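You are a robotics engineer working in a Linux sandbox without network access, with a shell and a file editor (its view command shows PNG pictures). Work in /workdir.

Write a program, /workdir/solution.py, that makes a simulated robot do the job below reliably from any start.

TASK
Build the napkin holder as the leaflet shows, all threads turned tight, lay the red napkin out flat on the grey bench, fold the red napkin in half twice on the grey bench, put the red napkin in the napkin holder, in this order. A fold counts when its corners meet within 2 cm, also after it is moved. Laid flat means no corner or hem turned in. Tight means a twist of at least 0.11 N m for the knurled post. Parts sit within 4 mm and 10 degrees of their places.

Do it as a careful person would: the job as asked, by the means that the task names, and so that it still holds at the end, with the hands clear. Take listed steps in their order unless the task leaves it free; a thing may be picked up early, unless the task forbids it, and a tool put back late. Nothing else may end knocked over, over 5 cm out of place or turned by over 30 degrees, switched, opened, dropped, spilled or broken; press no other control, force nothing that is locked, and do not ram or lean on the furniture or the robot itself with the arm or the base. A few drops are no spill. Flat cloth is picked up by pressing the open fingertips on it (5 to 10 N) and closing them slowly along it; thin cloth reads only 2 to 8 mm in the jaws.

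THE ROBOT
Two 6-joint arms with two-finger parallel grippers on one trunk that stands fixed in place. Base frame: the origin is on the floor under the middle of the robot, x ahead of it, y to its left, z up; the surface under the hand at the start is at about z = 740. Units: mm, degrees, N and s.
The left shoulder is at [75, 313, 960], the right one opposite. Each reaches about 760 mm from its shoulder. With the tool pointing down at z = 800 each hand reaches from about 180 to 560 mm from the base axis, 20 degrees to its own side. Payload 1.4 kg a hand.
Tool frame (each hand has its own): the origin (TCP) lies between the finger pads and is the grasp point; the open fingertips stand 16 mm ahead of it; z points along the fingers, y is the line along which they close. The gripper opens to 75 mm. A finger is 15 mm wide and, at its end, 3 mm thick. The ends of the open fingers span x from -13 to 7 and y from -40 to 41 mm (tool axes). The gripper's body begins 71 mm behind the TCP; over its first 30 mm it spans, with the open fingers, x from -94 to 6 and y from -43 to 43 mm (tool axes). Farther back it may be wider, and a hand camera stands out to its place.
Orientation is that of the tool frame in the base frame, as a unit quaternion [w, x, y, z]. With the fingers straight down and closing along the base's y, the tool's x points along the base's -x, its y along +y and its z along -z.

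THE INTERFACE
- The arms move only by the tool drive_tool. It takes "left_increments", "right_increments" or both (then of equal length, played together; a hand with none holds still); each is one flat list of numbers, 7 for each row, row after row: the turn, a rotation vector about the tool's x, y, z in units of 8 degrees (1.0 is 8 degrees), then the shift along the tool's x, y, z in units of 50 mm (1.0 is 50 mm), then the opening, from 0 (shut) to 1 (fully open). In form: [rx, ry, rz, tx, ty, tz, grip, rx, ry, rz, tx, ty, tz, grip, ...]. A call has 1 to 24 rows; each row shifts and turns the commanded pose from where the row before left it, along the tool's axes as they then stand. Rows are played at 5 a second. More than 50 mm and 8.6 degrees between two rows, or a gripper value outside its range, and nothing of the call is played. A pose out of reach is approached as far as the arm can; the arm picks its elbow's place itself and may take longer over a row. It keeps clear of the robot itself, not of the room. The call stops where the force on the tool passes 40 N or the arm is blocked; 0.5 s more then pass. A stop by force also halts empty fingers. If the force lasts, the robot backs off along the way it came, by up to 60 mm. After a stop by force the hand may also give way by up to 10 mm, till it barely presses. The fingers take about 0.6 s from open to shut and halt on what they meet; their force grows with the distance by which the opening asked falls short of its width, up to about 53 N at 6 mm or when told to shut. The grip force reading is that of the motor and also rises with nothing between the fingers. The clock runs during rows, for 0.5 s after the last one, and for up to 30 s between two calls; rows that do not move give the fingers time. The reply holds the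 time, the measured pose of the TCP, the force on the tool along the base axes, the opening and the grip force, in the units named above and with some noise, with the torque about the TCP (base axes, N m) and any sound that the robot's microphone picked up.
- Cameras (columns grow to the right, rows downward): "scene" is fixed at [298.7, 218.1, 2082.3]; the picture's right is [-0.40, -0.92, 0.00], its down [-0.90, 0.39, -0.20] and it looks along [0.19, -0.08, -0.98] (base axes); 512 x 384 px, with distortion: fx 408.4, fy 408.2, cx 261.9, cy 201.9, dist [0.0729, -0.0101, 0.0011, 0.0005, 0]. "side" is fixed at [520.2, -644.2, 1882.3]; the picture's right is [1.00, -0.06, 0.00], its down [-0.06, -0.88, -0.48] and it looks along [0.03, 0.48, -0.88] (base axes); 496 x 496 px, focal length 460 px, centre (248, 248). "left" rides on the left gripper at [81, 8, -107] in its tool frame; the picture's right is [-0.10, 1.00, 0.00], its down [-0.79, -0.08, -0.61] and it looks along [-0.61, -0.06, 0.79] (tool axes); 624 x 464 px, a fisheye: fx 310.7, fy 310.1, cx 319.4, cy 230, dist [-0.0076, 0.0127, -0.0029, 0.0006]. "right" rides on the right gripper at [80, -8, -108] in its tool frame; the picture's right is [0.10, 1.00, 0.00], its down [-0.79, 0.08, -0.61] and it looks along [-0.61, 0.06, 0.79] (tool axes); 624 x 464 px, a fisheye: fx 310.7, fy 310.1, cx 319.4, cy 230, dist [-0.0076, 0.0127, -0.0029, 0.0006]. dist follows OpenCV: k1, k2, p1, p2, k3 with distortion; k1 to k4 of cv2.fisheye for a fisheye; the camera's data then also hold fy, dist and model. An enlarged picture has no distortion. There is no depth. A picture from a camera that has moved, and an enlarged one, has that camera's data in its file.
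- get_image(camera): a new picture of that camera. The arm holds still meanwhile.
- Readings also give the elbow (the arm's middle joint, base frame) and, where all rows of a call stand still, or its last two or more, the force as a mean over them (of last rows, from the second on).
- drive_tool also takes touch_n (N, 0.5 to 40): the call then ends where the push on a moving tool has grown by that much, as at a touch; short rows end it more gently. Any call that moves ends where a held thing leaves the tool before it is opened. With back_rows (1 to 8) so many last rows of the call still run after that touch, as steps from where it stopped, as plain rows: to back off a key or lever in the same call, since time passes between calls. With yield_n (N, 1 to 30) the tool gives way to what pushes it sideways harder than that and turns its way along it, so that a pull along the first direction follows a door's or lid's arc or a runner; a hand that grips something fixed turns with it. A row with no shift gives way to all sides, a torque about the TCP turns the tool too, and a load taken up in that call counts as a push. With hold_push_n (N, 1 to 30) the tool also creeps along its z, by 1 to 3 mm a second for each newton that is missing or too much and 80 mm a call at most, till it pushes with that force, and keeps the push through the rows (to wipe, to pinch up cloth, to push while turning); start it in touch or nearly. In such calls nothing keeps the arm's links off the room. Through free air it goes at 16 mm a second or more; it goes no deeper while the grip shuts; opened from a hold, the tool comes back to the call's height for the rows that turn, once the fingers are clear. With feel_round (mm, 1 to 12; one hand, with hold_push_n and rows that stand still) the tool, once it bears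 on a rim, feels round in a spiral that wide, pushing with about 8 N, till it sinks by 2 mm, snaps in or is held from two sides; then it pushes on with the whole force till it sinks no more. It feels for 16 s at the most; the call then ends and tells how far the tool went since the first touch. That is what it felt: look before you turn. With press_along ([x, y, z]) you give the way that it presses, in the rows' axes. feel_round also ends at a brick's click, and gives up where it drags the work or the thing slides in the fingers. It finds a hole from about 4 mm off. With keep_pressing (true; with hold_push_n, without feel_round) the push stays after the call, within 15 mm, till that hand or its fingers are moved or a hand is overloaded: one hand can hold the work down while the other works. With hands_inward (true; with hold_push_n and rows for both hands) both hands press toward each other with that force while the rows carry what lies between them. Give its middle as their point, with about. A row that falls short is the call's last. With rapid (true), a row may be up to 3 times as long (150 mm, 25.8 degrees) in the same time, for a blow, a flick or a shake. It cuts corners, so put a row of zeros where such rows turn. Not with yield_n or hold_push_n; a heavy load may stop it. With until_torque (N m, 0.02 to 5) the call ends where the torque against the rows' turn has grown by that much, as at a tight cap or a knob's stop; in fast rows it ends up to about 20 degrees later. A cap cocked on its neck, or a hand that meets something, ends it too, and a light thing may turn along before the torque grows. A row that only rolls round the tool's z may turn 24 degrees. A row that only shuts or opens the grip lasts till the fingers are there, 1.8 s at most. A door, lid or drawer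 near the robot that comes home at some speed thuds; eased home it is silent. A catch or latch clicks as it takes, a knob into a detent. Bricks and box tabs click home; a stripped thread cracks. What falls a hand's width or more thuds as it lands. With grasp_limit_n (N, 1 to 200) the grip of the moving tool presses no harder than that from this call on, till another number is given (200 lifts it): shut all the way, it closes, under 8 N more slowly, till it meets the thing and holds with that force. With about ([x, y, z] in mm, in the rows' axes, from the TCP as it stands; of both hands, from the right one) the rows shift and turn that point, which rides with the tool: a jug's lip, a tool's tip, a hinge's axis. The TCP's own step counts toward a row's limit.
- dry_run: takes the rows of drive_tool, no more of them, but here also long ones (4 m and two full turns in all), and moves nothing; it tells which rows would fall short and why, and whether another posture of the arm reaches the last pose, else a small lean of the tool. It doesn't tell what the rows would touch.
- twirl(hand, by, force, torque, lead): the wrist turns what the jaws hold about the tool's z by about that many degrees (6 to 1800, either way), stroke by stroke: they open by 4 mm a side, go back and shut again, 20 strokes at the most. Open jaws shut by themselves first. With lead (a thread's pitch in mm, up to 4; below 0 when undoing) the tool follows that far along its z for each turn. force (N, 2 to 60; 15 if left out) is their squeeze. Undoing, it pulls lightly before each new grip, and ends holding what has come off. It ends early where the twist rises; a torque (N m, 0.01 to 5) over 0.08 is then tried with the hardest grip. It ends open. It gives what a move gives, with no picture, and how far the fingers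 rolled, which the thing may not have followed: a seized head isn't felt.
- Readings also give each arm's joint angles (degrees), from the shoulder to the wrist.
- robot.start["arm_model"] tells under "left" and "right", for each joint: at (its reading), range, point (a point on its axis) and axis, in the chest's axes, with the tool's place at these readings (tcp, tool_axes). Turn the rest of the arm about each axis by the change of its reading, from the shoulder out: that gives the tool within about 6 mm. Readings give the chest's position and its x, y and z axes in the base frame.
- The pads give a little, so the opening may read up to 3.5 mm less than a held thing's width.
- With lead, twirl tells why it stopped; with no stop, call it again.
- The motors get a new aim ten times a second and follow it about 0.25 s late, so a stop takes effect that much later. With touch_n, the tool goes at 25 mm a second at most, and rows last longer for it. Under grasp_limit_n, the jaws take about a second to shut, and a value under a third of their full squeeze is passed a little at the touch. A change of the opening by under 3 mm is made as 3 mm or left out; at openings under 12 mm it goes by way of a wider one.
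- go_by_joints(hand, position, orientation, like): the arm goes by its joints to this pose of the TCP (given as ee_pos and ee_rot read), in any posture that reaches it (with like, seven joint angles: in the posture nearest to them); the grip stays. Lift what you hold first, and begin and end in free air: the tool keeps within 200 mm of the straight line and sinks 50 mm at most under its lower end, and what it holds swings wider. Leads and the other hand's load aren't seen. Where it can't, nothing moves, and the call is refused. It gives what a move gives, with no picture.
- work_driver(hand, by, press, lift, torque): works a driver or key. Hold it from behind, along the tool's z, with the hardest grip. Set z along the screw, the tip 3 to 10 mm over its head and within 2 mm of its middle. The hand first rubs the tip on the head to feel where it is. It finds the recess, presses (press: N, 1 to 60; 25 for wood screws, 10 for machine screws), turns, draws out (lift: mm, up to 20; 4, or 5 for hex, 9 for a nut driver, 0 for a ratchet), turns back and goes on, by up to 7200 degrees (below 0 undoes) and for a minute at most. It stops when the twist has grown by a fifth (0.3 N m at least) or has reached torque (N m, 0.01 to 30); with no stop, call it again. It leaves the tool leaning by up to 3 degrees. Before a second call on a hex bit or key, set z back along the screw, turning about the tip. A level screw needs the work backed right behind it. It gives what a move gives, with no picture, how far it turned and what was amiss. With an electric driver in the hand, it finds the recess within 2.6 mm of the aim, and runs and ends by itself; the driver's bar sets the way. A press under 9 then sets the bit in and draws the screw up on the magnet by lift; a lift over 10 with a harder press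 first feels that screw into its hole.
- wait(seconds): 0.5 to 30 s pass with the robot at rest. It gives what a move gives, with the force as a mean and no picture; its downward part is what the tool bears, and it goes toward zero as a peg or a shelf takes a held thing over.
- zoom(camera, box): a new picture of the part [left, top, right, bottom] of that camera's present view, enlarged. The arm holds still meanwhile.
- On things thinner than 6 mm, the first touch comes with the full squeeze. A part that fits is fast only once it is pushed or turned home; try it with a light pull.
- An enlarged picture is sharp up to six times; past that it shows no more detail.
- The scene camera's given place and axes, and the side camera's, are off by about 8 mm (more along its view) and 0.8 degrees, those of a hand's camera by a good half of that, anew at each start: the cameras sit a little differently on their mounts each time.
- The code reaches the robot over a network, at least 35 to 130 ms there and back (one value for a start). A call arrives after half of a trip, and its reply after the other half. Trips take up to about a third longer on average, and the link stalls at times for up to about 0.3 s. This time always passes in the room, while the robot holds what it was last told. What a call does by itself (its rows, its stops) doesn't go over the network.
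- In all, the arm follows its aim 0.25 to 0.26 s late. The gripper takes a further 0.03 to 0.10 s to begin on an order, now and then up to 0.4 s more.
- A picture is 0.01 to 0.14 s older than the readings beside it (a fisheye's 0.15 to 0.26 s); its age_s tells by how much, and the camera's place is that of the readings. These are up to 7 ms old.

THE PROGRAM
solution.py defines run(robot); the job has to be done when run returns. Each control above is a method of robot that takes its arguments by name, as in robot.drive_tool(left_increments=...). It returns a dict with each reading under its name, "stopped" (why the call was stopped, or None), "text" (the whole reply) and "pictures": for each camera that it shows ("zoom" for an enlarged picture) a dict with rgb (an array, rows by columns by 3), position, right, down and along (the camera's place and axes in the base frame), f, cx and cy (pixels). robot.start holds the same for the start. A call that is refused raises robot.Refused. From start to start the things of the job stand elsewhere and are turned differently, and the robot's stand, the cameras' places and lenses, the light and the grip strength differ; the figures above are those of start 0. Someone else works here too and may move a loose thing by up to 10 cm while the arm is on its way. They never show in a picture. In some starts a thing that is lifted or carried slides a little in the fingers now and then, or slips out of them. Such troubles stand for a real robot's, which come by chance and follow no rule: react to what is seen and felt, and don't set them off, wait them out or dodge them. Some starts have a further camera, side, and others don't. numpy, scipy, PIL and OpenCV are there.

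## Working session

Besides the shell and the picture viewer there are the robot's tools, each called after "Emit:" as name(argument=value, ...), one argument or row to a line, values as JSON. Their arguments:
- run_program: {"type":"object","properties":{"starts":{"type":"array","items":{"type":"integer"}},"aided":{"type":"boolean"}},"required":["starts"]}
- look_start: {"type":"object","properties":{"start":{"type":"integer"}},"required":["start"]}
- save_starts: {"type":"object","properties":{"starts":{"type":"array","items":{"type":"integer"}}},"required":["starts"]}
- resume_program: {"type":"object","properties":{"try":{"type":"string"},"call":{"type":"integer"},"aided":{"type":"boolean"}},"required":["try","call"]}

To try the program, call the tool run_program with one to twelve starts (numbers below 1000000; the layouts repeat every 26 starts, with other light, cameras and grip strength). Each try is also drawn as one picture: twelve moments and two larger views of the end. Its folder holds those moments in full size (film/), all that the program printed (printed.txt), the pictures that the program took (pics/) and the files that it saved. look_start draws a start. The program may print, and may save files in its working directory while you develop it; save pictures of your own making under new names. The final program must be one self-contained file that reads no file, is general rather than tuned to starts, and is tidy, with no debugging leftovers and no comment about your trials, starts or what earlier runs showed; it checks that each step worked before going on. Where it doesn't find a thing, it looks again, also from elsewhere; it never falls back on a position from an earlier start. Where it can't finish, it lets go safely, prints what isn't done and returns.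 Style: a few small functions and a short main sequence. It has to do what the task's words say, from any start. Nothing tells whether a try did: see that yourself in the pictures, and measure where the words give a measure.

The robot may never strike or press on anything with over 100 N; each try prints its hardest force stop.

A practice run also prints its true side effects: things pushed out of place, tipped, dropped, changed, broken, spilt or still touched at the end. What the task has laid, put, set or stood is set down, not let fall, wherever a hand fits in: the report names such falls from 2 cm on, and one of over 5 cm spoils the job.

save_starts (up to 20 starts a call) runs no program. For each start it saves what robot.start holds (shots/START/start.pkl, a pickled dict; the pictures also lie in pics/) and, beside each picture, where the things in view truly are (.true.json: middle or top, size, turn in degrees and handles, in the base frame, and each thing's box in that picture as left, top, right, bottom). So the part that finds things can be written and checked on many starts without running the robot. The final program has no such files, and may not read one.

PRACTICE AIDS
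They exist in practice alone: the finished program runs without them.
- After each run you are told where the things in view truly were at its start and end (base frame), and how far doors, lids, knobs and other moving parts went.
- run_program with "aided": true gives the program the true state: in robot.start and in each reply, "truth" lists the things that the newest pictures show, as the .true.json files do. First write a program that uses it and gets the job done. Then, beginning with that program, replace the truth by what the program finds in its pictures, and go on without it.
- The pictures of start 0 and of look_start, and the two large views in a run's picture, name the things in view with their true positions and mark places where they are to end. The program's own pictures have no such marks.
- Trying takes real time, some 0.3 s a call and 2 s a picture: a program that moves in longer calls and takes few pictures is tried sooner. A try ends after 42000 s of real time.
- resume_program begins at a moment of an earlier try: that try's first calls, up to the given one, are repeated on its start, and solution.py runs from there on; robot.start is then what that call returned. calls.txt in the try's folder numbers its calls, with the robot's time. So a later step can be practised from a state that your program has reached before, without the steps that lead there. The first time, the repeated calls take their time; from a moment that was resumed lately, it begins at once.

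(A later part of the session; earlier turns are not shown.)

```bash
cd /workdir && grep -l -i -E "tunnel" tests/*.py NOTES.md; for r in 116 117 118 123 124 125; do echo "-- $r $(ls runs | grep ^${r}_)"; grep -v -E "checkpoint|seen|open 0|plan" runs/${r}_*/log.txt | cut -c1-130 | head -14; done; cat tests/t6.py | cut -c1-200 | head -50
```

```text
NOTES.md
-- 116 116_start3
{'first': 26}
   phases [-0.4 -5. ]
start 382 x 196 -181 -187  190 y  88   93   91   89 z -1  -1   4  -1 [0.0, 0.0] 16
draw1 336 x 172 -161 -164  163 y  88   90   90   89 z -1  -1   3   0 [24.5, 24.1]
open  338 x 172 -162 -166  164 y  87   90   89   88 z -1  -1   2   0 [74.1, 73.8]
draw2 283 x 150 -131 -134  134 y  87   93   94   89 z -1  -1   3  -1 [10.5, 3.1] [-1.1, 1.2]
hang   34 x 252  246  222  255 y  83   76   87   91 z 32  49  46  54 [10.5, 3.1]
down   37 x 153  129  117  134 y  93   70  101   98 z -1  -1  -1  -1 [10.5, 3.1]
laid   37 x 154  130  118  136 y  92   69  101   96 z -1  -1  -1  -1 [17.7, 18.4]
-- 117 117_start2
{'first': 26}
   phases [6.9 4.9]
Traceback (most recent call last):
  File "solution.py", line 2624, in run
    try: f(_Log(robot))
         ~^^^^^^^^^^^^^
  File "solution.py", line 2752, in run
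  File "solution.py", line 2677, in mark
    p = [g[1].place for g in d.grips.values()]; c.view.marks = [(p[0], p[-1])] + [(g[1].place - 19 * g[1].closing, g[1].place + 19
                                                                 ~^^^
IndexError: list index out of range

EXC IndexError('list index out of range') ['run:2624', 'run:2752', 'mark:2677']
-- 118 118_start3
{'both': 1, 'lead': 1, 'W': 28, 'deep': 9}
   phases [-0.6 -4.9]
start 382 x 196 -181 -186  190 y  86   92   91   88 z -1  -1   4  -1 [0.0, 0.0] 18
draw  336 x 170 -161 -166  162 y  88   92   91   88 z -1  -1   3  -1 [27.5, 26.9] [[-2.3, -3.2, -0.2], [-1.5, 2.3, 1.9]]
out   339 x 170 -163 -169  162 y  87   91   90   88 z -1  -1   3  -1 [44.5, 43.9]
in    339 x 170 -164 -169  161 y  87   91   90   88 z -1  -1   3  -1 [44.5, 43.9]
shut  330 x 173 -157 -149  165 y  82   88   95   83 z -1  -1   4  -1 [8.8, 2.7]
hang   59 x 253  234  224  251 y  69   79   91   72 z  6  38  52  21 [9.2, 2.7]
down   56 x 189  155  137  177 y  72   79   93   74 z -1  -1  -1  -1 [9.2, 2.7]
Traceback (most recent call last):
  File "solution.py", line 2625, in run
    try: f(_Log(robot))
         ~^^^^^^^^^^^^^
  File "solution.py", line 2775, in run
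-- 123 123_start3
{'inset': 9, 'leans': (20, 27), 'lopen': 42, 'inside': 12, 'press': 6, 'roll': 0, 'path': [(-10, 40), (15, 15)], 'end': 24}
b  12 x 185  181  173  178 y  82   80   78   78 z  1   0  -1   2 [17.7, 18.4] 13
 push  12 x 185  181  174  179 y  85   82   81   80 z  1   0  -1   2 [14.3, 14.6]
 shut  10 x 186  184  175  182 y  82   81   80   76 z  1   0  -1   2 [2.4, 4.8]
 hang  39 x 251  238  232  266 y  68   78   75   58 z 12  14  14  21 [2.4, 4.8]
 laid  17 x 182  179  173  177 y  69   79   76   62 z  1   0  -1   2 [26.2, 25.8]
c  17 x 184  180  175  179 y  78   88   85   71 z  1   0  -1   2 [26.2, 25.8] 12
 push  17 x 185  181  177  180 y  79   89   86   72 z  1   0  -1   2 [13.9, 14.3]
 shut  16 x 187  184  180  182 y  80   89   85   73 z  0   0  -1   2 [2.0, 2.0]
 hang  44 x 248  236  226  264 y  74   81   72   69 z 17  18  12  33 [2.0, 2.0]
 laid  21 x 178  175  176  165 y  73   84   78   66 z  1  -1  -1   2 [25.8, 25.8]
-- 124 124_start3
{'inset': 9, 'leans': (20, 27), 'lopen': 42, 'inside': 12, 'press': 6, 'roll': 28, 'path': [(-10, 30), (16, 24), (20, 14)], 'end':
b  12 x 185  181  173  178 y  81   80   78   78 z  1   0  -1   2 [17.7, 18.4] 13
   [184 stopped] stopped in row 10 (left hand): the force on the tool passed its limit at 46 N (the readings are from after the st
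 push  12 x 185  181  173  178 y  80   79   78   77 z  1   0  -1   2 [23.5, 26.9]
 shut  10 x 199  196  191  196 y  91   95   92   85 z  0   0  -1   2 [2.7, 1.7]
 hang  44 x 276  248  245  288 y  61   65   63   55 z -1  -1  -1   4 [2.4, 1.7]
 laid  11 x 192  189  181  188 y  85   89   86   81 z  0   0  -1   1 [25.8, 26.2]
c  11 x 184  181  173  180 y  81   85   82   77 z  0   0  -1   1 [25.8, 26.2] 11
   [216 stopped] stopped in row 2 (left hand): the force on the tool passed its limit at 40 N (the readings are from after the sto
 push  11 x 184  181  173  180 y  81   85   82   77 z  0   0  -1   1 [29.9, 30.3]
 shut  11 x 204  200  193  200 y  82   87   84   77 z  0   0  -1   1 [2.0, 2.0]
 hang  25 x 255  242  237  261 y  74   80   76   69 z  5   7   8  11 [2.0, 2.0]
 laid  11 x 189  185  178  185 y  89   93   90   84 z  0   0  -1   2 [25.5, 26.2]
-- 125 125_start3
{'inset': 9, 'leans': (20, 27), 'lopen': 42, 'inside': 12, 'press': 6, 'roll': 12, 'path': [(-10, 40), (15, 15)], 'end': 24}
b  12 x 185  181  173  178 y  81   80   78   78 z  1   0  -1   2 [17.7, 18.4] 13
 push   8 x 175  174  167  167 y  82   82   81   78 z  0   0  -1   2 [15.0, 13.6]
   [188 stopped] stopped in row 2 (left hand): the force on the tool passed its limit at 47 N (the readings are from after the sto
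 shut  10 x 183  182  174  178 y  77   81   80   72 z  0   0  -1   1 [2.4, 0.0]
VARS = [dict(p=12, inset=10, leans=(20, 27), open=48, press=9, inside=12, lopen=52)]
R0 = 122
def edge_view(room, h, name):
    v = h.picture(); z = room.rig.zoom(v, carry(h.pose, box((0, -25), (-45, 45), (-25, 45)))); keep(z, name)
def state(room, frame):
    room.rig.robot.get_image(camera='scene'); tc = tcs(room); p = carry(inv(frame), tc)
    return f'{pair_gaps(tc)[-1]:3d} x' + ' '.join('%4.0f' % v for v in p[:, 0]) + ' y' + ' '.join('%4.0f' % v for v in np.abs(p[:, 1])) + ' z' + ' '.join('%3.0f' % v for v in p[:, 2]) + f' {[h.width f
cur = {}
def watch_pinch(rig, name):
    if cur.get('O'):
        edge_view(cur['d'].room, cur['O'], tag[0] + name)
        if name == 'shut': say(' shut', state(cur['d'].room, cur['d'].start))
def watch_hang(d):
    if cur.get('O'): say(' hang', state(d.room, d.end)); edge_view(d.room, cur['O'], tag[0] + 'hang')
def watch_down(d): pass
def go(room, c, d, name):
    tag[0] = name; mark(c, d); cur['d'] = d; cur['O'] = next((h for h, g in d.grips.items() if g[1].brim), None)
    say(name, state(room, d.start), round(d.cost)); d.play(c); c = look(room, name); say(' laid', state(room, d.end)); return c
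def phase(cloth, pinch):
    steps = np.arange(-75, 75); aside = np.arange(8, 24, 2)[:, None] * square_to(pinch.closing) * np.sign(square_to(pinch.closing) @ (cloth.centre - pinch.place))
    return wave_shift(stripe_wave(cloth.read(cloth.red, strip(pinch.place, pinch.closing, steps, aside)), steps))
def plan_fold1(room, c, var):
    frame, size = c.rectangle(); k = np.abs(frame[1, :2]).argmax(); way = frame[:2, k]
    return fold_drape(room, [middle_pinch(c, at(frame)[:2] + s * size[k] / 2 * way, -s * way, SIDE_INSET, var['p'] / 2) for s in (1, -1)])
def plan_fold2(room, c, opened, var):
    frame, size = c.rectangle(); way = frame[:2, 0] * np.sign(frame[:2, 0] @ opened)
    ps = [middle_pinch(c, at(frame)[:2] + s * size[0] / 2 * way, -s * way, i)._replace(opening=var['open'], press=var['press']) for s, i in ((1, var['inset']), (-1, 14))]
    ps[0] = ps[0]._replace(brim=True, leans=var['leans'])
    ph = np.array([phase(c, p) for p in ps]); print('   phases', ph)
    return fold_drape(room, [p._replace(place=p.place + (f - ph.mean()) * p.closing) for p, f in zip(ps, ph)])
def crease_pinches(cloth, inward, opened, var):
    frame, size = cloth.rectangle()
    inward = max([*frame[:2, :2].T, *-frame[:2, :2].T], key=lambda way: way @ inward); out = []
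    for s, inset in ((1, var['inset']), (-1, 16)):
        way = square_to(inward) * s * np.sign(square_to(inward) @ opened)
        line = cloth.centre + 70 * way - np.arange(140)[::-1, None] * inward
        p = line[np.argmax(cloth.read(cloth.depth, line) > 0)]
        line = p + 30 * inward + np.arange(0, 50, 0.5)[::-1, None] * way
        p = line[np.argmax(cloth.read(cloth.depth, line) > 0)] - inset * way + (var['inside'] - 30) * inward
        out.append(Pinch(p, -inward, opening=var['lopen'], press=7))
    out[0] = out[0]._replace(brim=True, leans=var['leans'])
    return out

def crease_play(room, c, d, var, name):
    rig = room.rig; mark(c, d); say(name, state(room, d.start), round(d.cost)); tag[0] = name
    T = {hand: (path[0], d.grips[hand][1]) for hand, path in d.paths(0, 1).items()}; O = next(h for h in T if T[h][1].brim); x = d.start[:3, 0]
    def tool(h, outer, w, z=0.0, roll=var['roll']):
        """outer fingertip at `outer` from the crease"""
        t = T[h][0]; tip = carry(t, FINGERTIPS); R = Rotation.from_rotvec(-roll * d.start[:3, 1], degrees=True).as_matrix()
        mid = tip + (outer - var['inside']) * x + R @ x * (max(w, 3) / 2) + z * Z + d.shifts[h]
```

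```bash
cd /workdir && grep -n -A22 "^def hand_balls" src/*.py | cut -d: -f2- | cut -c1-220; grep -n -B1 -A16 "def clearance" src/c_plan.py | cut -c1-200; sed -n 21,108p src/b_robot.py | cut -c1-200; sed -n 128,191p src/b_robot.py | cut -c1-200
```

```text
54:def hand_balls(width):
src/a_zshapes.py-55-    """Balls (centre, radius) that cover the hand and wrist, in the tool's frame."""
src/a_zshapes.py-56-    balls = []
src/a_zshapes.py-57-    for z, low, thick in ((14, -7, 3), (7, -12, 4.5), (0, -17, 5.5), (-10, -25, 7.5), (-20, -33, 11.5),

src/a_zshapes.py-59-        radius = thick / 2

src/a_zshapes.py-61-            balls += [(x, s * (width / 2 + radius), z, radius) for s in (1, -1)]
src/a_zshapes.py-62-    balls += [(x, y, -84, 17) for x in (-76, -44, -12) for y in (-30, 0, 30)]
src/a_zshapes.py-63-    balls += [(-44, 0, z, 34) for z in (-115, -145)] + [(-44, 0, -180, 46), (-44, 0, -225, 50)]
src/a_zshapes.py-64-    balls += [(x, 0, -120, 10) for x in (10, 30, 50, 70)] + [(90, 0, -118, 28)]
src/a_zshapes.py-65-    return np.array(balls)
42-
43:    def clearance(self, hand, tools, width=None, without=(), other=None, load=True):
44-        """For each tool pose, the least distance from the hand and its load to anything else."""
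45-        tools = np.asarray(tools).reshape(-1, 4, 4)
46-        balls = hand_balls(hand.opening if width is None else width)
47-        if hand.part is not None and load:
48-            balls = np.r_[balls, place_balls(hand.grasp, hand.part.balls)]
49-        points, least = place_balls(tools, balls)[..., :3], trunk_gap(hand, tools, balls)
50-        for block in self.obstacles([*without, hand.part]):
51-            near = norm(tools[:, :3, 3] - block.centre) < block.reach + 340
52-            if near.any():
53-                least[near] = np.minimum(least[near], (block.distance(points[near]) - balls[:, 3]).min(1))
54-        partner = self.rig.other(hand)
55-        if other is not False:
56-            theirs = arm_balls(partner, partner.aim if other is None else other) + [0, 0, 0, 20]
57-            theirs = theirs[theirs[:, 3] > 29]
58-            least = np.minimum(least, (norm(points[:, balls[:, 3] > 9, None] - theirs[:, :3])
59-                                       - balls[balls[:, 3] > 9, 3:] - theirs[:, 3]).min((1, 2)))

    def update(self, reply):
        w, x, y, z = reply[self.name + "_ee_rot"]
        self.read = pose(reply[self.name + "_ee_pos"], Rotation.from_quat([x, y, z, w]).as_matrix())
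        self.width, self.squeeze = reply[self.name + "_grip_width"], reply[self.name + "_grasp_force"]
        self.force = np.array(reply.get(self.name + "_mean force", reply[self.name + "_wrist_force"]))

    def true(self, read):
        q = inverse(self.side, read)
        return moved(forward(self.side, q + self.offsets) @ inv(forward(self.side, q)) @ read, self.base)

    def motors(self, tool):
        """What the motors read at one or many true poses."""
        q = self.joints(tool)
        return forward(self.side, q) @ inv(forward(self.side, q + self.offsets)) @ moved(tool, -self.base)

    def joints(self, tools):
        """Motor angles for one or many true poses."""
        tools = np.array(tools)
        tools[..., :3, 3] -= self.base
        return inverse(self.side, tools) - self.offsets

    def slack(self, tools):
        return joint_slack(self.joints(tools))

    @property
    def pose(self):
        return self.true(self.read)

    @property
    def aim(self):
        return self.true(self.command)

    def line(self, goal, step=45.0, start=None):
        """Poses along the straight way to the goal."""
        start = self.aim if start is None else start
        length, angle = apart(start, goal)
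        count = int(max(1, np.ceil(length / step), np.ceil(angle / 7.5)))
        return [blend(start, goal, (i + 1) / count) for i in range(count)]

    def arc(self, goal, start=None):
        """Poses along the way on which all joints turn evenly."""
        start = self.aim if start is None else start
        q0, q1 = self.joints(start), self.joints(goal)
        count = max(2, int(np.abs(q1 - q0).max() / 7))
        while True:
            path = [moved(forward(self.side, q + self.offsets), self.base) for q in np.linspace(q0, q1, count + 1)]
            steps = np.array([apart(a, b) for a, b in zip(path, path[1:])]).max(0) / [45, 7.5]
            if steps.max() <= 1:
                return path[1:]
            count = max(count + 1, int(count * steps.max()))

    def rows(self, path):
        """Turn (pose, opening) pairs into increments, and advance the commanded pose."""
        out = []
        for goal, opening in path:
            if self.slack(goal) < -8:
                raise Mishap(f"the {self.name} hand cannot reach {at(goal).round()}")
            command = self.motors(goal)
            step = untwist(inv(self.command) @ command)
            out += [*(step[3:] / 8), *(step[:3] / 50), np.clip(opening / JAW_SPAN, 0, 1)]
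            self.command, self.opening = command, opening
        return [float(v) for v in out]

    def follow(self, poses, opening=None, **options):
        opening = self.opening if opening is None else opening
        return self.rig.drive({self: [(p, opening) for p in poses]}, **options)

    def go(self, goal, step=45.0, opening=None, **options):
        return self.follow(self.line(goal, step), opening, **options)

    def nudge(self, by, step=45.0, **options):
        return self.go(moved(self.aim, by), step, **options)

    def jaws(self, opening, **options):
        """Set the opening and give the fingers time."""
        self.follow([self.aim] * 2, opening, **options)
        return self.width

    def settle(self, goal, within=1.0, tries=5):
        return self.rig.settle({self: goal}, within, tries)

    def corrected(self, goal, gain=0.8, most=18.0):
        """The aim that should bring the soft joints from where they rest to the goal."""
        q = self.joints(self.aim) + gain * (self.joints(goal) - self.joints(self.pose))
        aim = moved(forward(self.side, q + self.offsets), self.base) if joint_slack(q) > 0 else goal
        return aim if apart(aim, goal)[0] < most else goal

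    def __init__(self, robot):
        self.robot = robot
        self.left, self.right = Hand(self, "left", 1), Hand(self, "right", -1)
        self.hands = (self.left, self.right)
        self.scene_pose = View(robot.start["pictures"]["scene"]).pose
        self.heard = ""

    def other(self, hand):
        return self.left if hand is self.right else self.right

    def update(self, reply):
        for hand in self.hands:
            hand.update(reply)
            if hand.part is not None:
                hand.part.pose = hand.pose @ hand.grasp
        self.reply = reply
        self.heard += reply.get("heard") or ""
        return reply

    def drive(self, paths, **options):
        """Play (pose, opening) pairs for one or both hands; returns why they were cut short, if they were."""
        count = max(len(path) for path in paths.values())
        paths = {hand: [(hand.aim, None)] + path + path[-1:] * (count - len(path)) for hand, path in paths.items()}
        longest = np.array([47.0, 8.1]) * (3 if options.get("rapid") else 1)
        cuts = np.max([[np.ceil(apart(a, b) / longest + 1e-6).max() for (a, _), (b, _) in zip(path, path[1:])] for path in paths.values()], 0)
        paths = {hand: [(blend(a, b, (i + 1) / n), opening) for (a, _), (b, opening), n in zip(path, path[1:], cuts) for i in range(int(n))]
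                 for hand, path in paths.items()}
        for first in range(0, int(cuts.sum()), 24):
            rows = {hand.name + "_increments": hand.rows(path[first:first + 24]) for hand, path in paths.items()}
            reply = self.update(self.robot.drive_tool(**rows, **options))
            if reply["stopped"] or "hand out of reach" in reply["text"]:
                for hand in paths:
                    hand.command = hand.read.copy()
                return reply["stopped"] or "out of reach"
        return None

    def settle(self, goals, within=1.0, tries=5):
        """Correct the aims till the hands rest at their goals."""
        for _ in range(tries):
            off = {hand: goal for hand, goal in goals.items()
                   if np.any(np.array(apart(hand.pose, goal)) > [within, 0.5 * within])}
            if not off:
                break
            self.drive({hand: [(p, hand.opening) for p in hand.line(hand.corrected(goal))] for hand, goal in off.items()})

    def picture(self, camera):
        return View(self.robot.get_image(camera=camera)["pictures"][camera])

    def overview(self):
        view = self.picture("scene")
        view.pose = self.scene_pose
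        return view

    def zoom(self, view, points, least=80):
        """An enlarged picture of the part of a view that holds the points."""
        pixels = np.clip(view.project(points), 0, view.size)
        half = np.maximum(np.ptp(pixels, axis=0) / 2 + 6, least / 2 * view.size / view.size.max())
        half = np.minimum(half, view.size / 2)
        middle = np.clip((pixels.min(0) + pixels.max(0)) / 2, half, view.size - half)
        corners = [int(round(v)) for v in np.r_[middle - half, middle + half]]
        camera = view.hand.name if view.hand else "scene"
        near = View(self.robot.zoom(camera=camera, box=corners)["pictures"]["zoom"])
        near.pose, near.hand, near.tool, near.width = view.pose, view.hand, view.tool, view.width
        return near
```

```bash
cd /workdir/dev && rm -f ../a.png && ../py - <<'E'
from util import *
ims=[np.array(Image.open(f'/workdir/runs/{r}.png').convert('RGB')) for r in ('120_start3/adraw','121_start3/adraw','121_start3/ashut')]
save('/workdir/a.png',np.hstack([cv2.resize(i,(520,387)) for i in ims]))
E
```

```text
(no output)
```

View /workdir/a.png

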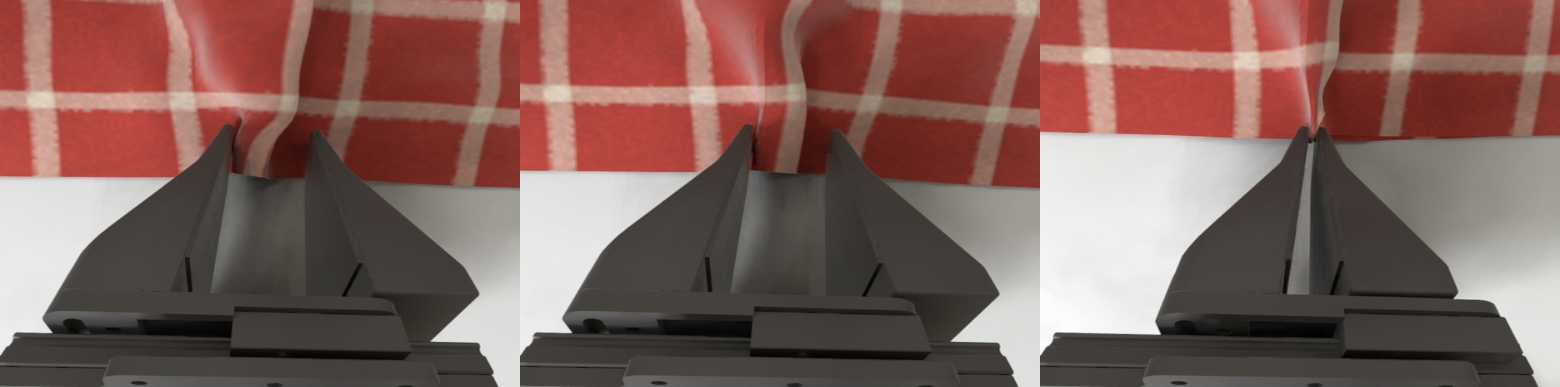

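```bash
cd /workdir
grep -n "^FINGERTIPS\|^DOWN\|^JAW_SPAN" src/*.py; grep -n -A3 "^def backed\|^def moved\|^def swivel" src/*.py | cut -c1-170
./py - <<'E'
from sub import sub
sub('h_handling.py','''Pinch = collections.namedtuple("Pinch", "place closing cost skew exact even opening press brim leans", defaults=(0.0, 0.0, True, False, PINCH_OPENING, 12.0, False, (0, 10, 20, 27, 38)))''',
'''Pinch = collections.namedtuple("Pinch", "place closing cost skew exact even opening press brim leans faces shut", defaults=(0.0, 0.0, True, False, PINCH_OPENING, 12.0, False, (0, 10, 20, 27, 38), False, 0.0))''')
sub('h_handling.py','''        tools, leans = within_reach(hand, moved(self.stops[1:] @ shift(y=sign * span / 2) @ righting @ grip, self.shifts[hand]))''',
'''        stops = np.array([flat_pose(*at(stop)[:2], heading(stop[:3, 0]), stop[2, 3]) for stop in self.stops[1:]]) if pinch.faces else self.stops[1:]
        tools, leans = within_reach(hand, moved(stops @ shift(y=sign * span / 2) @ righting @ grip, self.shifts[hand]))''')
sub('h_handling.py','''                   for cost, pinch, tool in options if not pinch.brim or (outward @ tool[:3, [0, 2]]).max() < 0]''',
'''                   for cost, pinch, tool in options if not pinch.brim or (outward @ tool[:3, [0, 2]]).max() < 0]
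        if self.pinches[sign][0].faces:
            pinch = self.pinches[sign][0]
            options = [((55 - lean) / 2, pinch, self.start @ shift(FACES[0], sign * self.span / 2, FACES[1]) @ turn(X, -sign * lean) @ DOWN @ pose(-FINGERTIPS)) for lean in pinch.leans]''')
sub('h_handling.py','''LEANS = np.arange(0, 101, 2.5)''','''LEANS = np.arange(0, 101, 2.5)
FACES = [5.0, -2.0]''')
sub('h_handling.py','''for i, width in enumerate([*np.arange(hand.opening, 11, -5)[1:], 0, 0])] for hand in pinches}):
        rig.drive({hand: [pressed(hand, hand.width)] * 2 + [pressed(hand, 0)] * 3 for hand in pinches})''','''for i, width in enumerate(np.maximum([*np.arange(hand.opening, 11, -5)[1:], 0, 0], pinch.shut))] for hand, pinch in pinches.items()}):
        rig.drive({hand: [pressed(hand, hand.width)] * 2 + [pressed(hand, pinch.shut)] * 3 for hand, pinch in pinches.items()})''')
sub('h_handling.py','''    wait_for_squeeze(rig, pinches)''','''    wait_for_squeeze(rig, [hand for hand, pinch in pinches.items() if not pinch.shut])''')
E
cat > tests/t7.py <<'E'
def first_t(run):
    import re
    return int(re.search(r'checkpoint t_\d+: call (\d+)', open(f'/workdir/runs/{run}/log.txt').read())[1])
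def state(room, frame, fresh=True):
    if fresh: room.rig.robot.get_image(camera='scene')
    tc = tcs(room); p = carry(inv(frame), tc)
    return f'{pair_gaps(tc)[-1]:3d} x' + ' '.join('%4.0f' % v for v in p[:, 0]) + ' y' + ' '.join('%4.0f' % v for v in p[:, 1]) + ' z' + ' '.join('%3.0f' % v for v in p[:, 2]) + f' {[h.width for h in room.rig.hands]}'
def edge_view(room, h, name):
    v = h.picture(); z = room.rig.zoom(v, carry(h.pose, box((10, -25), (-50, 50), (-25, 50)))); keep(z, tag[0] + name)
V = dict(behind=12, deep=16, shut=44, lift=14, gape=40)
class Arch(Drape):
    def take(self, cloth):
        rig, paths = self.room.rig, self.paths(0, 1)
        hand = next(h for h, g in self.grips.items() if g[1].faces); other = rig.other(hand); sign, pinch, _ = self.grips[hand]; self.faced = hand
        ahead, inward = self.start[:3, 0], -sign * self.start[:3, 1]
        draw = pinch._replace(place=pinch.place + (V['behind'] * ahead - 4 * inward)[:2])
        tool = flat_pose(*draw.place, heading(inward), CLOTH_Z + 6) @ turn(Y, -22) @ turn(Z, 180) @ DOWN @ pose(-FINGERTIPS)
        hand.go(moved(tool, 40 * Z), 30, opening=pinch.opening); hand.go(tool, 20); hand.settle(tool, 2.0, 1)
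        seen = seen_shift(hand, cloth, draw.place, np.zeros(3))
        shifts = take_pleats(rig, cloth, {other: (paths[other][0], self.grips[other][1])})
        if not shifts: return {}
        hand.settle(moved(tool, seen), 1.3, 3)
        press_and_close(rig, {hand: draw})
        miss = off_middle(hand, cloth, draw, (pinch.opening - pinch.shut) / 2)
        seen = seen + ((carry(hand.pose, FINGERTIPS) - carry(tool, FINGERTIPS) - seen) @ ahead - miss * draw.closing @ ahead[:2]) * ahead
        say(' draw', state(self.room, self.start), round(miss, 1), (seen @ self.start[:3, :3]).round(1)); edge_view(self.room, hand, 'draw')
        base = moved(paths[hand][0], seen + (V['behind'] - FACES[0]) * ahead); up = base[:3, 1] * np.sign(base[2, 1])
        def jaws(deep, rise, opening): return moved(base, deep * inward + (rise - FACES[1] - 2) * Z + up * opening / 2), opening
        hand.follow([moved(hand.aim, 15 * Z), moved(hand.aim, 40 * Z)])
        hand.go(jaws(-30, 35, V['gape'])[0], 30, opening=V['gape']); hand.go(jaws(-26, 6, V['gape'])[0], 15); hand.settle(jaws(-26, 6, V['gape'])[0], 1.5, 3)
        edge_view(self.room, hand, 'out')
        hand.go(moved(hand.aim, 26 * inward), 10); hand.settle(jaws(0, 6, V['gape'])[0], 1.5, 2)
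        edge_view(self.room, hand, 'in'); lag = at(hand.aim) - at(jaws(0, 6, V['gape'])[0])
        rig.drive({hand: [(moved(t, lag), w) for t, w in [jaws(0, 6 + (V['lift'] - 6) * min(1, 1.5 * s), V['gape'] * (1 - s)) for s in (0.2, 0.4, 0.6, 0.8, 1, 1, 1)]]})
        wait_for_squeeze(rig, [hand]); edge_view(self.room, hand, 'shut'); say(' shut', state(self.room, self.start))
        return {**shifts, hand: seen}
    def leave(self):
        rig, paths, hand = self.room.rig, self.paths(-3), self.faced; other = rig.other(hand); edge_view(self.room, hand, 'down'); say(' down', state(self.room, self.end))
        tool = paths[hand][0]; up = tool[:3, 1] * np.sign(tool[2, 1]); outward = self.grips[hand][0] * self.end[:3, 1]
        rig.drive({hand: [(moved(tool, up * 8 + out * outward + z * Z), 16) for out, z in ((0, 0), (0, 0), (0, 0), (8, 1), (16, 2), (26, 4), (36, 20), (40, 60))],
                   other: [(paths[other][0], 0)] * 4 + [(blend(*paths[other][:2], s), s * 18) for s in (0.5, 1, 1)] + [(paths[other][2], 18)]})
def watch_hang(d): say(' hang', state(d.room, d.end)); snap(d.room, 'hang', ['side'])
def watch_down(d): pass
def watch_pinch(rig, name): pass
def go(room, c, d, name):
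    tag[0] = name; require(d.grips, 'no grips ' + name); mark(c, d); say(name, state(room, d.start, False), round(d.cost))
    d.play(c); c = look(room, name); say(' laid', state(room, d.end, False)); return c
def plan_arch(room, c, opened):
    a, b = middle_pinches(c, opened, (V['deep'], 14))
    return fold_drape(room, [a._replace(faces=True, leans=(55, 50, 45), opening=74, press=8, shut=V['shut']), b._replace(opening=48, press=9)], Arch)
@guard
def run(robot):
    src = f'090_start{start_no()}'
    room, _ = restore(robot, src, first_t(src)); relink(room); rig = room.rig
    for h in rig.hands: h.squeeze = 0
    c = look(room, 't'); d = plan_arch(room, c, unit(c.tc.mean(0)[:2] - c.centre)); c = go(room, c, d, 'a')
    for name in 'bc':
        if pair_gaps(c.tc)[-1] > 25: return
        opened = d.end[:2, 1] * next(g[0] for g in d.grips.values() if g[1].brim or g[1].faces)
        d = fold_drape(room, crease_pinches(c, d.end[:2, 0], opened), Scoop); c = go(room, c, d, name)
E
sed -i 's/round(float(np.degrees(np.arccos(-p\[2, 2\]))))/round(float(np.degrees(np.arccos(np.clip(-p[2, 2], -1, 1)))))/' tests/cloth_common.py
python3 build.py tests/cloth_common.py tests/t7.py; cat dev/off1.py | head -20; for s in 3 2 24 16 9 0; do grep -h -m1 "checkpoint t_" runs/090_start$s/log.txt; done
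```

```text
src/a_geometry.py:18:DOWN = np.diag([-1.0, 1.0, -1.0, 1.0])
src/a_zshapes.py:5:FINGERTIPS = np.array([0.0, 0.0, 16.0])
src/b_robot.py:5:JAW_SPAN = 75.0
src/a_geometry.py:88:def moved(t, by):
src/a_geometry.py-89-    return pose(by + np.zeros(3)) @ t
src/a_geometry.py-90-
src/a_geometry.py-91-
--
src/a_geometry.py:126:def swivel(axis, degrees):
src/a_geometry.py-127-    """Poses turned about one axis by one or many angles."""
src/a_geometry.py-128-    cross, angles = np.pad(np.cross(np.eye(3), axis), (0, 1)), np.radians(degrees)[..., None, None]
src/a_geometry.py-129-    return np.eye(4) + np.sin(angles) * cross + (1 - np.cos(angles)) * (cross @ cross)
--
src/f_assemble.py:12:def backed(tools, by):
src/f_assemble.py-13-    return tools @ shift(z=-by)
src/f_assemble.py-14-
src/f_assemble.py-15-
from vc import *
import lib,time
room=ck('090_start3',109); room=room[0] if isinstance(room,tuple) else room
def show(n,d): print(n,round(time.time()-t0,1),d and d.cost, d and [(h.name,at(t[0])[:2].round(),round(heading(t[0][:3,0])),[round(float(np.degrees(np.arccos(-p[2,2])))) for p in t[[0,-1]]]) for h,t in d.paths(0).items()])
t0=time.time()
c=cl('122_start3','flat'); print(is_flat(c)); show('f1',plan_first_fold(room,c)); print(wave_shift(c.margin(c.centre+187*X[:2],c.side(X[:2])[0])))
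c=cl('122_start3','f1'); s,o=plan_turn(room,c,X[:2]); show('turn',s); print(o, len(s.stops), wave_shift(c.margin(c.centre+95*X[:2],c.side(X[:2])[0])))
c=cl('122_start3','t'); show('f2',plan_second_fold(room,middle_pinches(c,unit(c.tc.mean(0)-c.centre),(10,14))))
c=cl('122_start3','a'); ps=crease_pinches(c,X[:2],-Y[:2]); print([p.place for p in ps]); show('sc',fold_drape(room,ps,Scoop))
for s,n in ((3,'r7'),(6,'r7'),(6,'r8'),(6,'r10'),(0,'r6')):
    c=cl(f'090_start{s}',n); show(f'sm {is_flat(c)}',plan_smoothing(room,c))
[checkpoint t_2: call 109]
[checkpoint t_2: call 106]
[checkpoint t_3: call 152]
[checkpoint t_2: call 119]
[checkpoint t_6: call 198]
[checkpoint t_4: call 153]
```

Emit:
resume_program(
  try="090_start3",
  call=109,
  aided=true,
)

```text
start 3: the program ran to its end; ended at 190 s after 2 calls; force stops 0; side effects: none; picture: runs/127_start3/film.png
truly, at the start (base frame, mm): napkin holder middle [508.0, -368.0, 752.0], turned 42.0 degrees; name plate middle [340.0, 391.0, 769.0], turned -103.0 degrees; wire rail middle [527.0, 383.0, 778.0], turned -103.0 degrees; knurled post middle [647.0, 407.0, 751.0], turned 43.0 degrees; wire rail middle [510.0, 315.0, 778.0], turned -103.0 degrees; knurled post middle [386.0, 378.0, 760.0], turned -58.0 degrees; red napkin middle [506.0, -6.0, 759.0], its own corners [[539.0, 16.0, 741.0], [593.0, -76.0, 742.0], [491.0, -103.0, 741.0], [377.0, 105.0, 741.0]], 24% lying open; grey bench top [648.0, -20.0, 740.0], turned -90.0 degrees; napkin holder top [508.0, -368.0, 752.0], turned 42.0 degrees; rail board middle [465.0, 361.0, 755.0], turned -103.0 degrees
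truly, at the end (base frame, mm): napkin holder middle [508.0, -368.0, 752.0], turned 42.0 degrees; name plate middle [340.0, 391.0, 769.0], turned -103.0 degrees; wire rail middle [527.0, 383.0, 778.0], turned -103.0 degrees; knurled post middle [647.0, 407.0, 751.0], turned 43.0 degrees; wire rail middle [510.0, 315.0, 778.0], turned -103.0 degrees; knurled post middle [386.0, 378.0, 760.0], turned -58.0 degrees; red napkin middle [425.0, 27.0, 741.0], its own corners [[626.0, -39.0, 741.0], [252.0, -82.0, 741.0], [246.0, -81.0, 746.0], [620.0, -41.0, 741.0]], 51% lying open; grey bench top [648.0, -20.0, 740.0], turned -90.0 degrees; napkin holder top [508.0, -368.0, 752.0], turned 42.0 degrees; rail board middle [465.0, 361.0, 755.0], turned -103.0 degrees
EXC Mishap('no grips a') ['run:2731', 'run:2879', 'go:2869', 'require:31']
```

```bash
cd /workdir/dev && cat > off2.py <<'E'
from vc import *
import lib
exec(open('../tests/t7.py').read().split('@guard')[0])
for s,n in ((3,109),(2,106),(24,152),(16,119),(9,198),(0,153)):
    r=f'090_start{s}'; room=ck(r,n); room=room[0] if isinstance(room,tuple) else room
    name=[l for l in open(f'../runs/{r}/log.txt') if f'call {n}]' in l][0].split()[1][:-1]
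    c=cl(r,name); d=plan_arch(room,c,unit(c.tc.mean(0)-c.centre)); print(s,d.cost,at(d.start).round(),round(heading(d.start[:3,0])),at(d.end).round())
    for h in room.rig.hands:
        sign=h.side*np.sign(d.stops[:,1,1].sum()); p=d.pinches[sign][0]
        if p.faces:
            for lean in (55,45):
                tool=d.start@shift(FACES[0],sign*d.span/2,FACES[1])@turn(X,-sign*lean)@DOWN@pose(-FINGERTIPS); grip=inv(d.start@shift(y=sign*d.span/2))@tool
                tools,l=d.tools(h,sign,p,grip,d.span); print('  ',h.name,lean,h.joints(tool).round(),h.slack(tools).round(),l.max(),room.clearance(h,moved(tools,8*Z),74,other=False)[:1].round(),room.clearance(h,moved(tools,8*Z),18,other=False).round())
        else: print('  ',h.name,len(d.ways(h,sign)))
E
../py off2.py 2>&1 | tail -30
```

```text
3 inf [421.  28. 742.] 6 [377.  30. 742.]
   left 9
   right 55 [15. 62. 83. 23. 37. 12.] [31. 32. 18.  9.  8.  5.  7.  6. 21. 32. 37. 37. 37. 38. 38.] 40.0 [-24.] [ -1.  49. 113. 171. 128.  86.  82.  80. 145.  98.  45.  16.   9.   5.  48.]
   right 45 [17. 60. 82. 28. 47. 13.] [30. 29. 15.  6.  6.  6.  5.  7. 19. 29. 34. 44. 47. 47. 48.] 40.0 [-19.] [  0.  50. 115. 180. 139. 100.  92.  90. 152.  99.  46.  17.  10.   6.  49.]
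2 inf [428.  82. 742.] -41 [377. 110. 742.]
   left 55 [ 10. 126. -51. 137.  47. -49.] [-49.   6.   6.   6.   7.   6.   6.   7.  19.  30.  34.  34.  34.  34.  35.] 45.0 [-24.] [ -1.  49. 104. 170. 162. 169. 154. 140. 133.  98.  45.  16.   9.   5.  48.]
   left 45 [ 11. 116. -36. 122.  53. -41.] [-34.   5.   8.   7.   6.   7.   7.   6.  16.  27.  38.  44.  44.  44.  44.] 37.5 [-19.] [  0.  50. 114. 196. 191. 177. 156. 140. 165. 100.  46.  17.  10.   6.  49.]
   right 5
24 inf [439.  65. 742.] 31 [387. 120. 742.]
   left 8
   right 55 [ 21. 125. -49. 119.  38. -17.] [-31.   6.   5.   6.   6.   6.   5.   5.  25.  35.  38.  38.  43.  44.  45.] 55.0 [-24.] [ -1.  37.  89. 120.  83.  52.  48.  48. 109.  80.  43.  16.   9.   5.  48.]
   right 45 [ 23. 119. -41. 111.  47. -11.] [-23.   6.   5.   6.   7.   7.   6.   5.  19.  28.  27.  33.  41.  43.  51.] 50.0 [-19.] [  0.  49. 113. 133.  99.  65.  58.  55. 123.  98.  46.  17.  10.   6.  49.]
16 inf [442. -19. 742.] 19 [387. -80. 742.]
   left 5
   right 55 [  9. 104.  -3.  96.  34. -17.] [-8.  6.  8.  7.  6.  6.  5.  6. 19. 25. 30. 31. 31. 31. 31.] 47.5 [-24.] [ -1.  48. 112. 212. 186. 148. 140. 136. 143.  97.  45.  16.   9.   5.  48.]
   right 45 [ 11.  84.  32.  74.  43. -11.] [ 2.  8.  7.  5.  8.  7.  6.  5. 16. 26. 29. 39. 41. 41. 41.] 45.0 [-19.] [  0.  50. 113. 231. 198. 161. 152. 147. 166.  99.  46.  17.  10.   6.  49.]
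9 inf [397.  11. 742.] -42 [377.  10. 742.]
   left 55 [ 17. 120. -37. 128.  41. -39.] [-40.   8.   7.   6.   7.   7.   6.   5.  19.  30.  34.  34.  34.  34.  35.] 37.5 [-24.] [ -1.  48.  76. 156. 147. 146. 122. 103. 115.  81.  45.  16.   9.   5.  48.]
   left 45 [ 19. 110. -22. 113.  49. -31.] [-25.   6.   8.   7.   5.   7.   7.   6.  17.  28.  41.  44.  44.  44.  45.] 35.0 [-19.] [  0.  50. 109. 185. 162. 147. 123. 104. 123.  89.  46.  17.  10.   6.  49.]
   right 7
0 inf [433.  60. 742.] 29 [377. 110. 742.]
   left 6
   right 55 [ 19. 122. -42. 114.  37. -16.] [-26.   7.   6.   7.   7.   5.   6.   5.  22.  32.  33.  40.  41.  41.  42.] 45.0 [-24.] [-1. 36. 53. 77. 49. 19. 12.  9. 72. 96. 45. 16.  9.  5. 48.]
   right 45 [ 21. 115. -34. 106.  46. -10.] [-18.   6.   6.   7.   5.   6.   6.   7.  20.  29.  28.  37.  45.  48.  51.] 45.0 [-19.] [ 0. 49. 65. 95. 70. 49. 38. 31. 87. 98. 46. 17. 10.  6. 49.]
```

```bash
cd /workdir && ./py - <<'E'
from sub import sub
sub('h_handling.py','''moved(tools, (8 + self.roll / 3) * Z), pinch.opening, other=False)[0],''','''moved(tools, (8 + self.roll / 3) * Z), pinch.opening * (not pinch.faces), other=False)[0],''')
sub('h_handling.py','''self.room.clearance(hand, moved(tools[1:], 8 * Z), self.parting, other=False).min())''','''self.room.clearance(hand, moved(tools[1:], 8 * Z), self.parting * (not pinch.faces), other=False).min())''')
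E
python3 build.py tests/cloth_common.py tests/t7.py; cd dev; ../py off2.py 2>&1 | head -1
```

```text
3 8.063609467455622 [421.  28. 742.] 6 [317.  10. 742.]
```

Emit:
resume_program(
  try="090_start3",
  call=109,
  aided=true,
)

```text
start 3: the program ran to its end; ended at 255 s after 57 calls; force stops 0; side effects: none; picture: runs/128_start3/film.png
truly, at the start (base frame, mm): napkin holder middle [508.0, -368.0, 752.0], turned 42.0 degrees; name plate middle [340.0, 391.0, 769.0], turned -103.0 degrees; wire rail middle [527.0, 383.0, 778.0], turned -103.0 degrees; knurled post middle [647.0, 407.0, 751.0], turned 43.0 degrees; wire rail middle [510.0, 315.0, 778.0], turned -103.0 degrees; knurled post middle [386.0, 378.0, 760.0], turned -58.0 degrees; red napkin middle [506.0, -6.0, 759.0], its own corners [[539.0, 16.0, 741.0], [593.0, -76.0, 742.0], [491.0, -103.0, 741.0], [377.0, 105.0, 741.0]], 24% lying open; grey bench top [648.0, -20.0, 740.0], turned -90.0 degrees; napkin holder top [508.0, -368.0, 752.0], turned 42.0 degrees; rail board middle [465.0, 361.0, 755.0], turned -103.0 degrees
truly, at the end (base frame, mm): napkin holder middle [508.0, -368.0, 752.0], turned 42.0 degrees; name plate middle [340.0, 391.0, 769.0], turned -103.0 degrees; wire rail middle [527.0, 383.0, 778.0], turned -103.0 degrees; knurled post middle [647.0, 407.0, 751.0], turned 43.0 degrees; wire rail middle [510.0, 315.0, 778.0], turned -103.0 degrees; knurled post middle [386.0, 378.0, 760.0], turned -58.0 degrees; red napkin middle [421.0, 56.0, 750.0], its own corners [[455.0, 161.0, 741.0], [481.0, 53.0, 742.0], [474.0, -93.0, 741.0], [498.0, -71.0, 741.0]], 34% lying open; grey bench top [648.0, -20.0, 740.0], turned -90.0 degrees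; napkin holder top [508.0, -368.0, 752.0], turned 42.0 degrees; rail board middle [465.0, 361.0, 755.0], turned -103.0 degrees
a 382 x 196 -181 -187  190 y -89  -94  -92  -90 z -1  -1   4  -1 [0.0, 0.0] 8
 draw 350 x 179 -166 -171  173 y -85  -92  -91  -85 z -1  -1   4   0 [1.7, 42.2] 1.6 [-1.1  0.1  0. ]
 shut 353 x 180 -166 -172  176 y -84  -92  -91  -83 z -1  -1   3   0 [1.7, 1.7]
 hang 264 x 191  202  214  265 y 138   35  -91 -108 z -1   0  38  61 [1.7, 1.7]
 down 254 x 133  159  153  176 y 149   42 -104  -83 z -1   0  -1  -1 [1.7, 1.7]
 laid 255 x 133  159  152  176 y 150   42 -104  -82 z -1   0  -1  -1 [17.7, 15.6]
```

```bash
cd /workdir/dev && rm -f ../a.png && ../py pick.py 128 3 520 3/adraw 3/aout 3/ain 3/ashut 3/a_hang_side 3/adown && ../py - <<'E'
from util import *
im=np.array(Image.open('/workdir/a.png')); save('/workdir/a.png',np.vstack([im[:390],im[520:]]))
E
cut -c1-160 ../runs/128_start3/log.txt | grep -E "seen|pinched|after|plan|stopped"
```

```text
   plan 8 [('left', [410.0, 112.0], 96, [27, 34, 40]), ('right', [432.0, -61.0], -174, [55, 65, 55])] [317.  10. 742.]
   seen right [-1  0] 0.99091417 0.82354736328125
   seen left [-3 -1] 0.94702196 0.868896484375
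   pinched 1.5 [('left', 1.7)]
   after left 1.6
```

View /workdir/a.png

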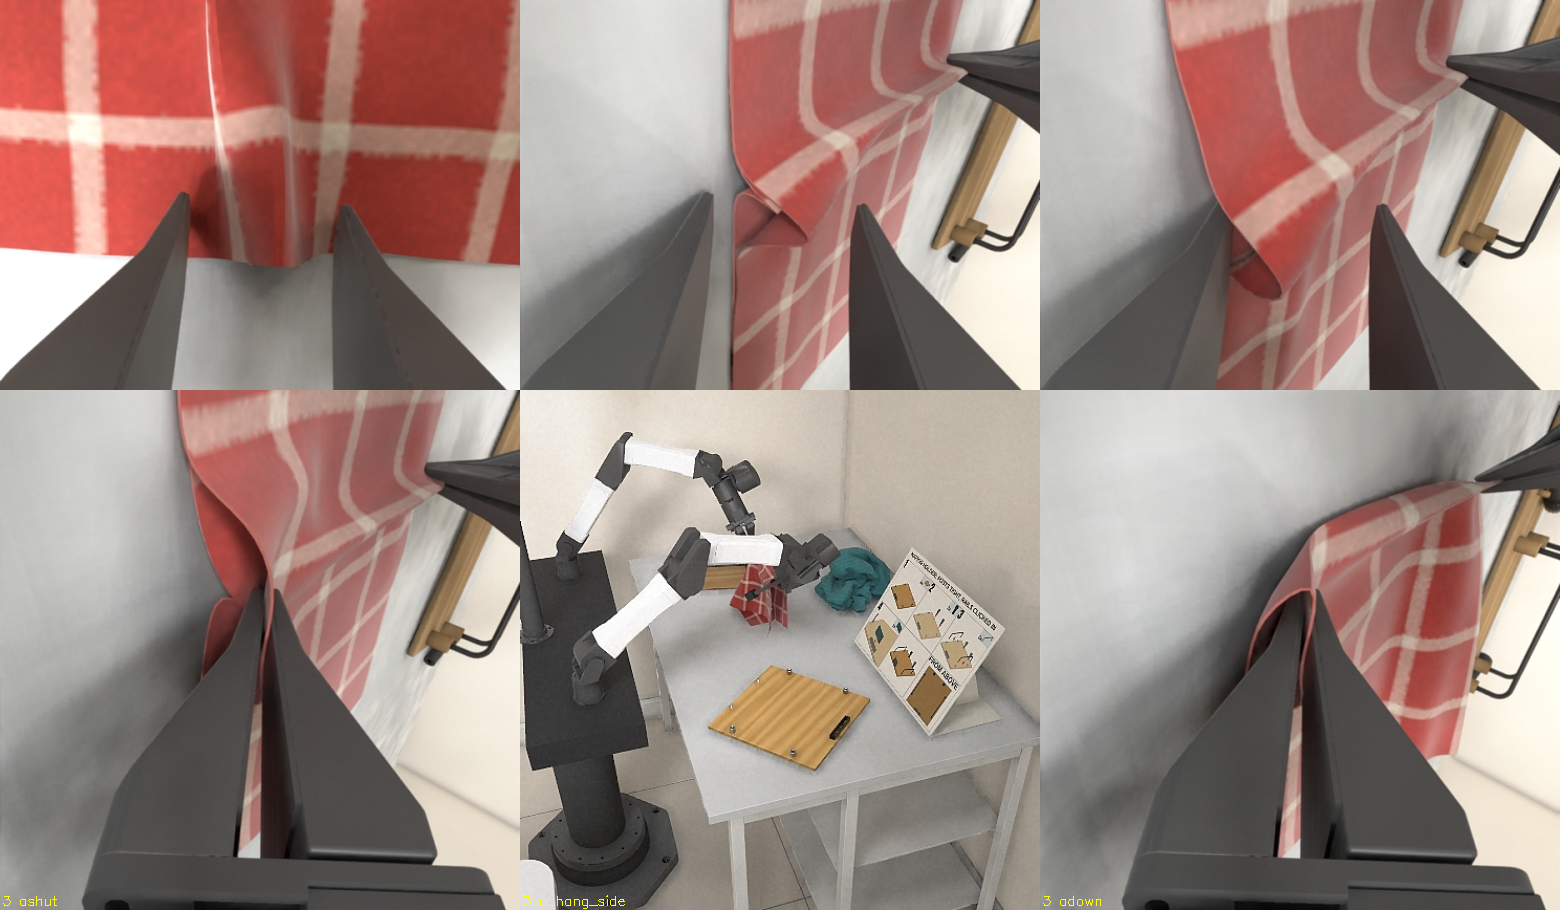

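```bash
cd /workdir/dev && rm -f ../a.png && ../py - <<'E'
from util import *
ims=[np.array(Image.open(f'/workdir/runs/128_start3/{r}.png').convert('RGB')) for r in ('aout','ain','ashut')]
save('/workdir/a.png',np.hstack([cv2.resize(np.rot90(i[130:400,190:420]),None,fx=2,fy=2,interpolation=cv2.INTER_CUBIC) for i in ims]))
E
```

```text
(no output)
```

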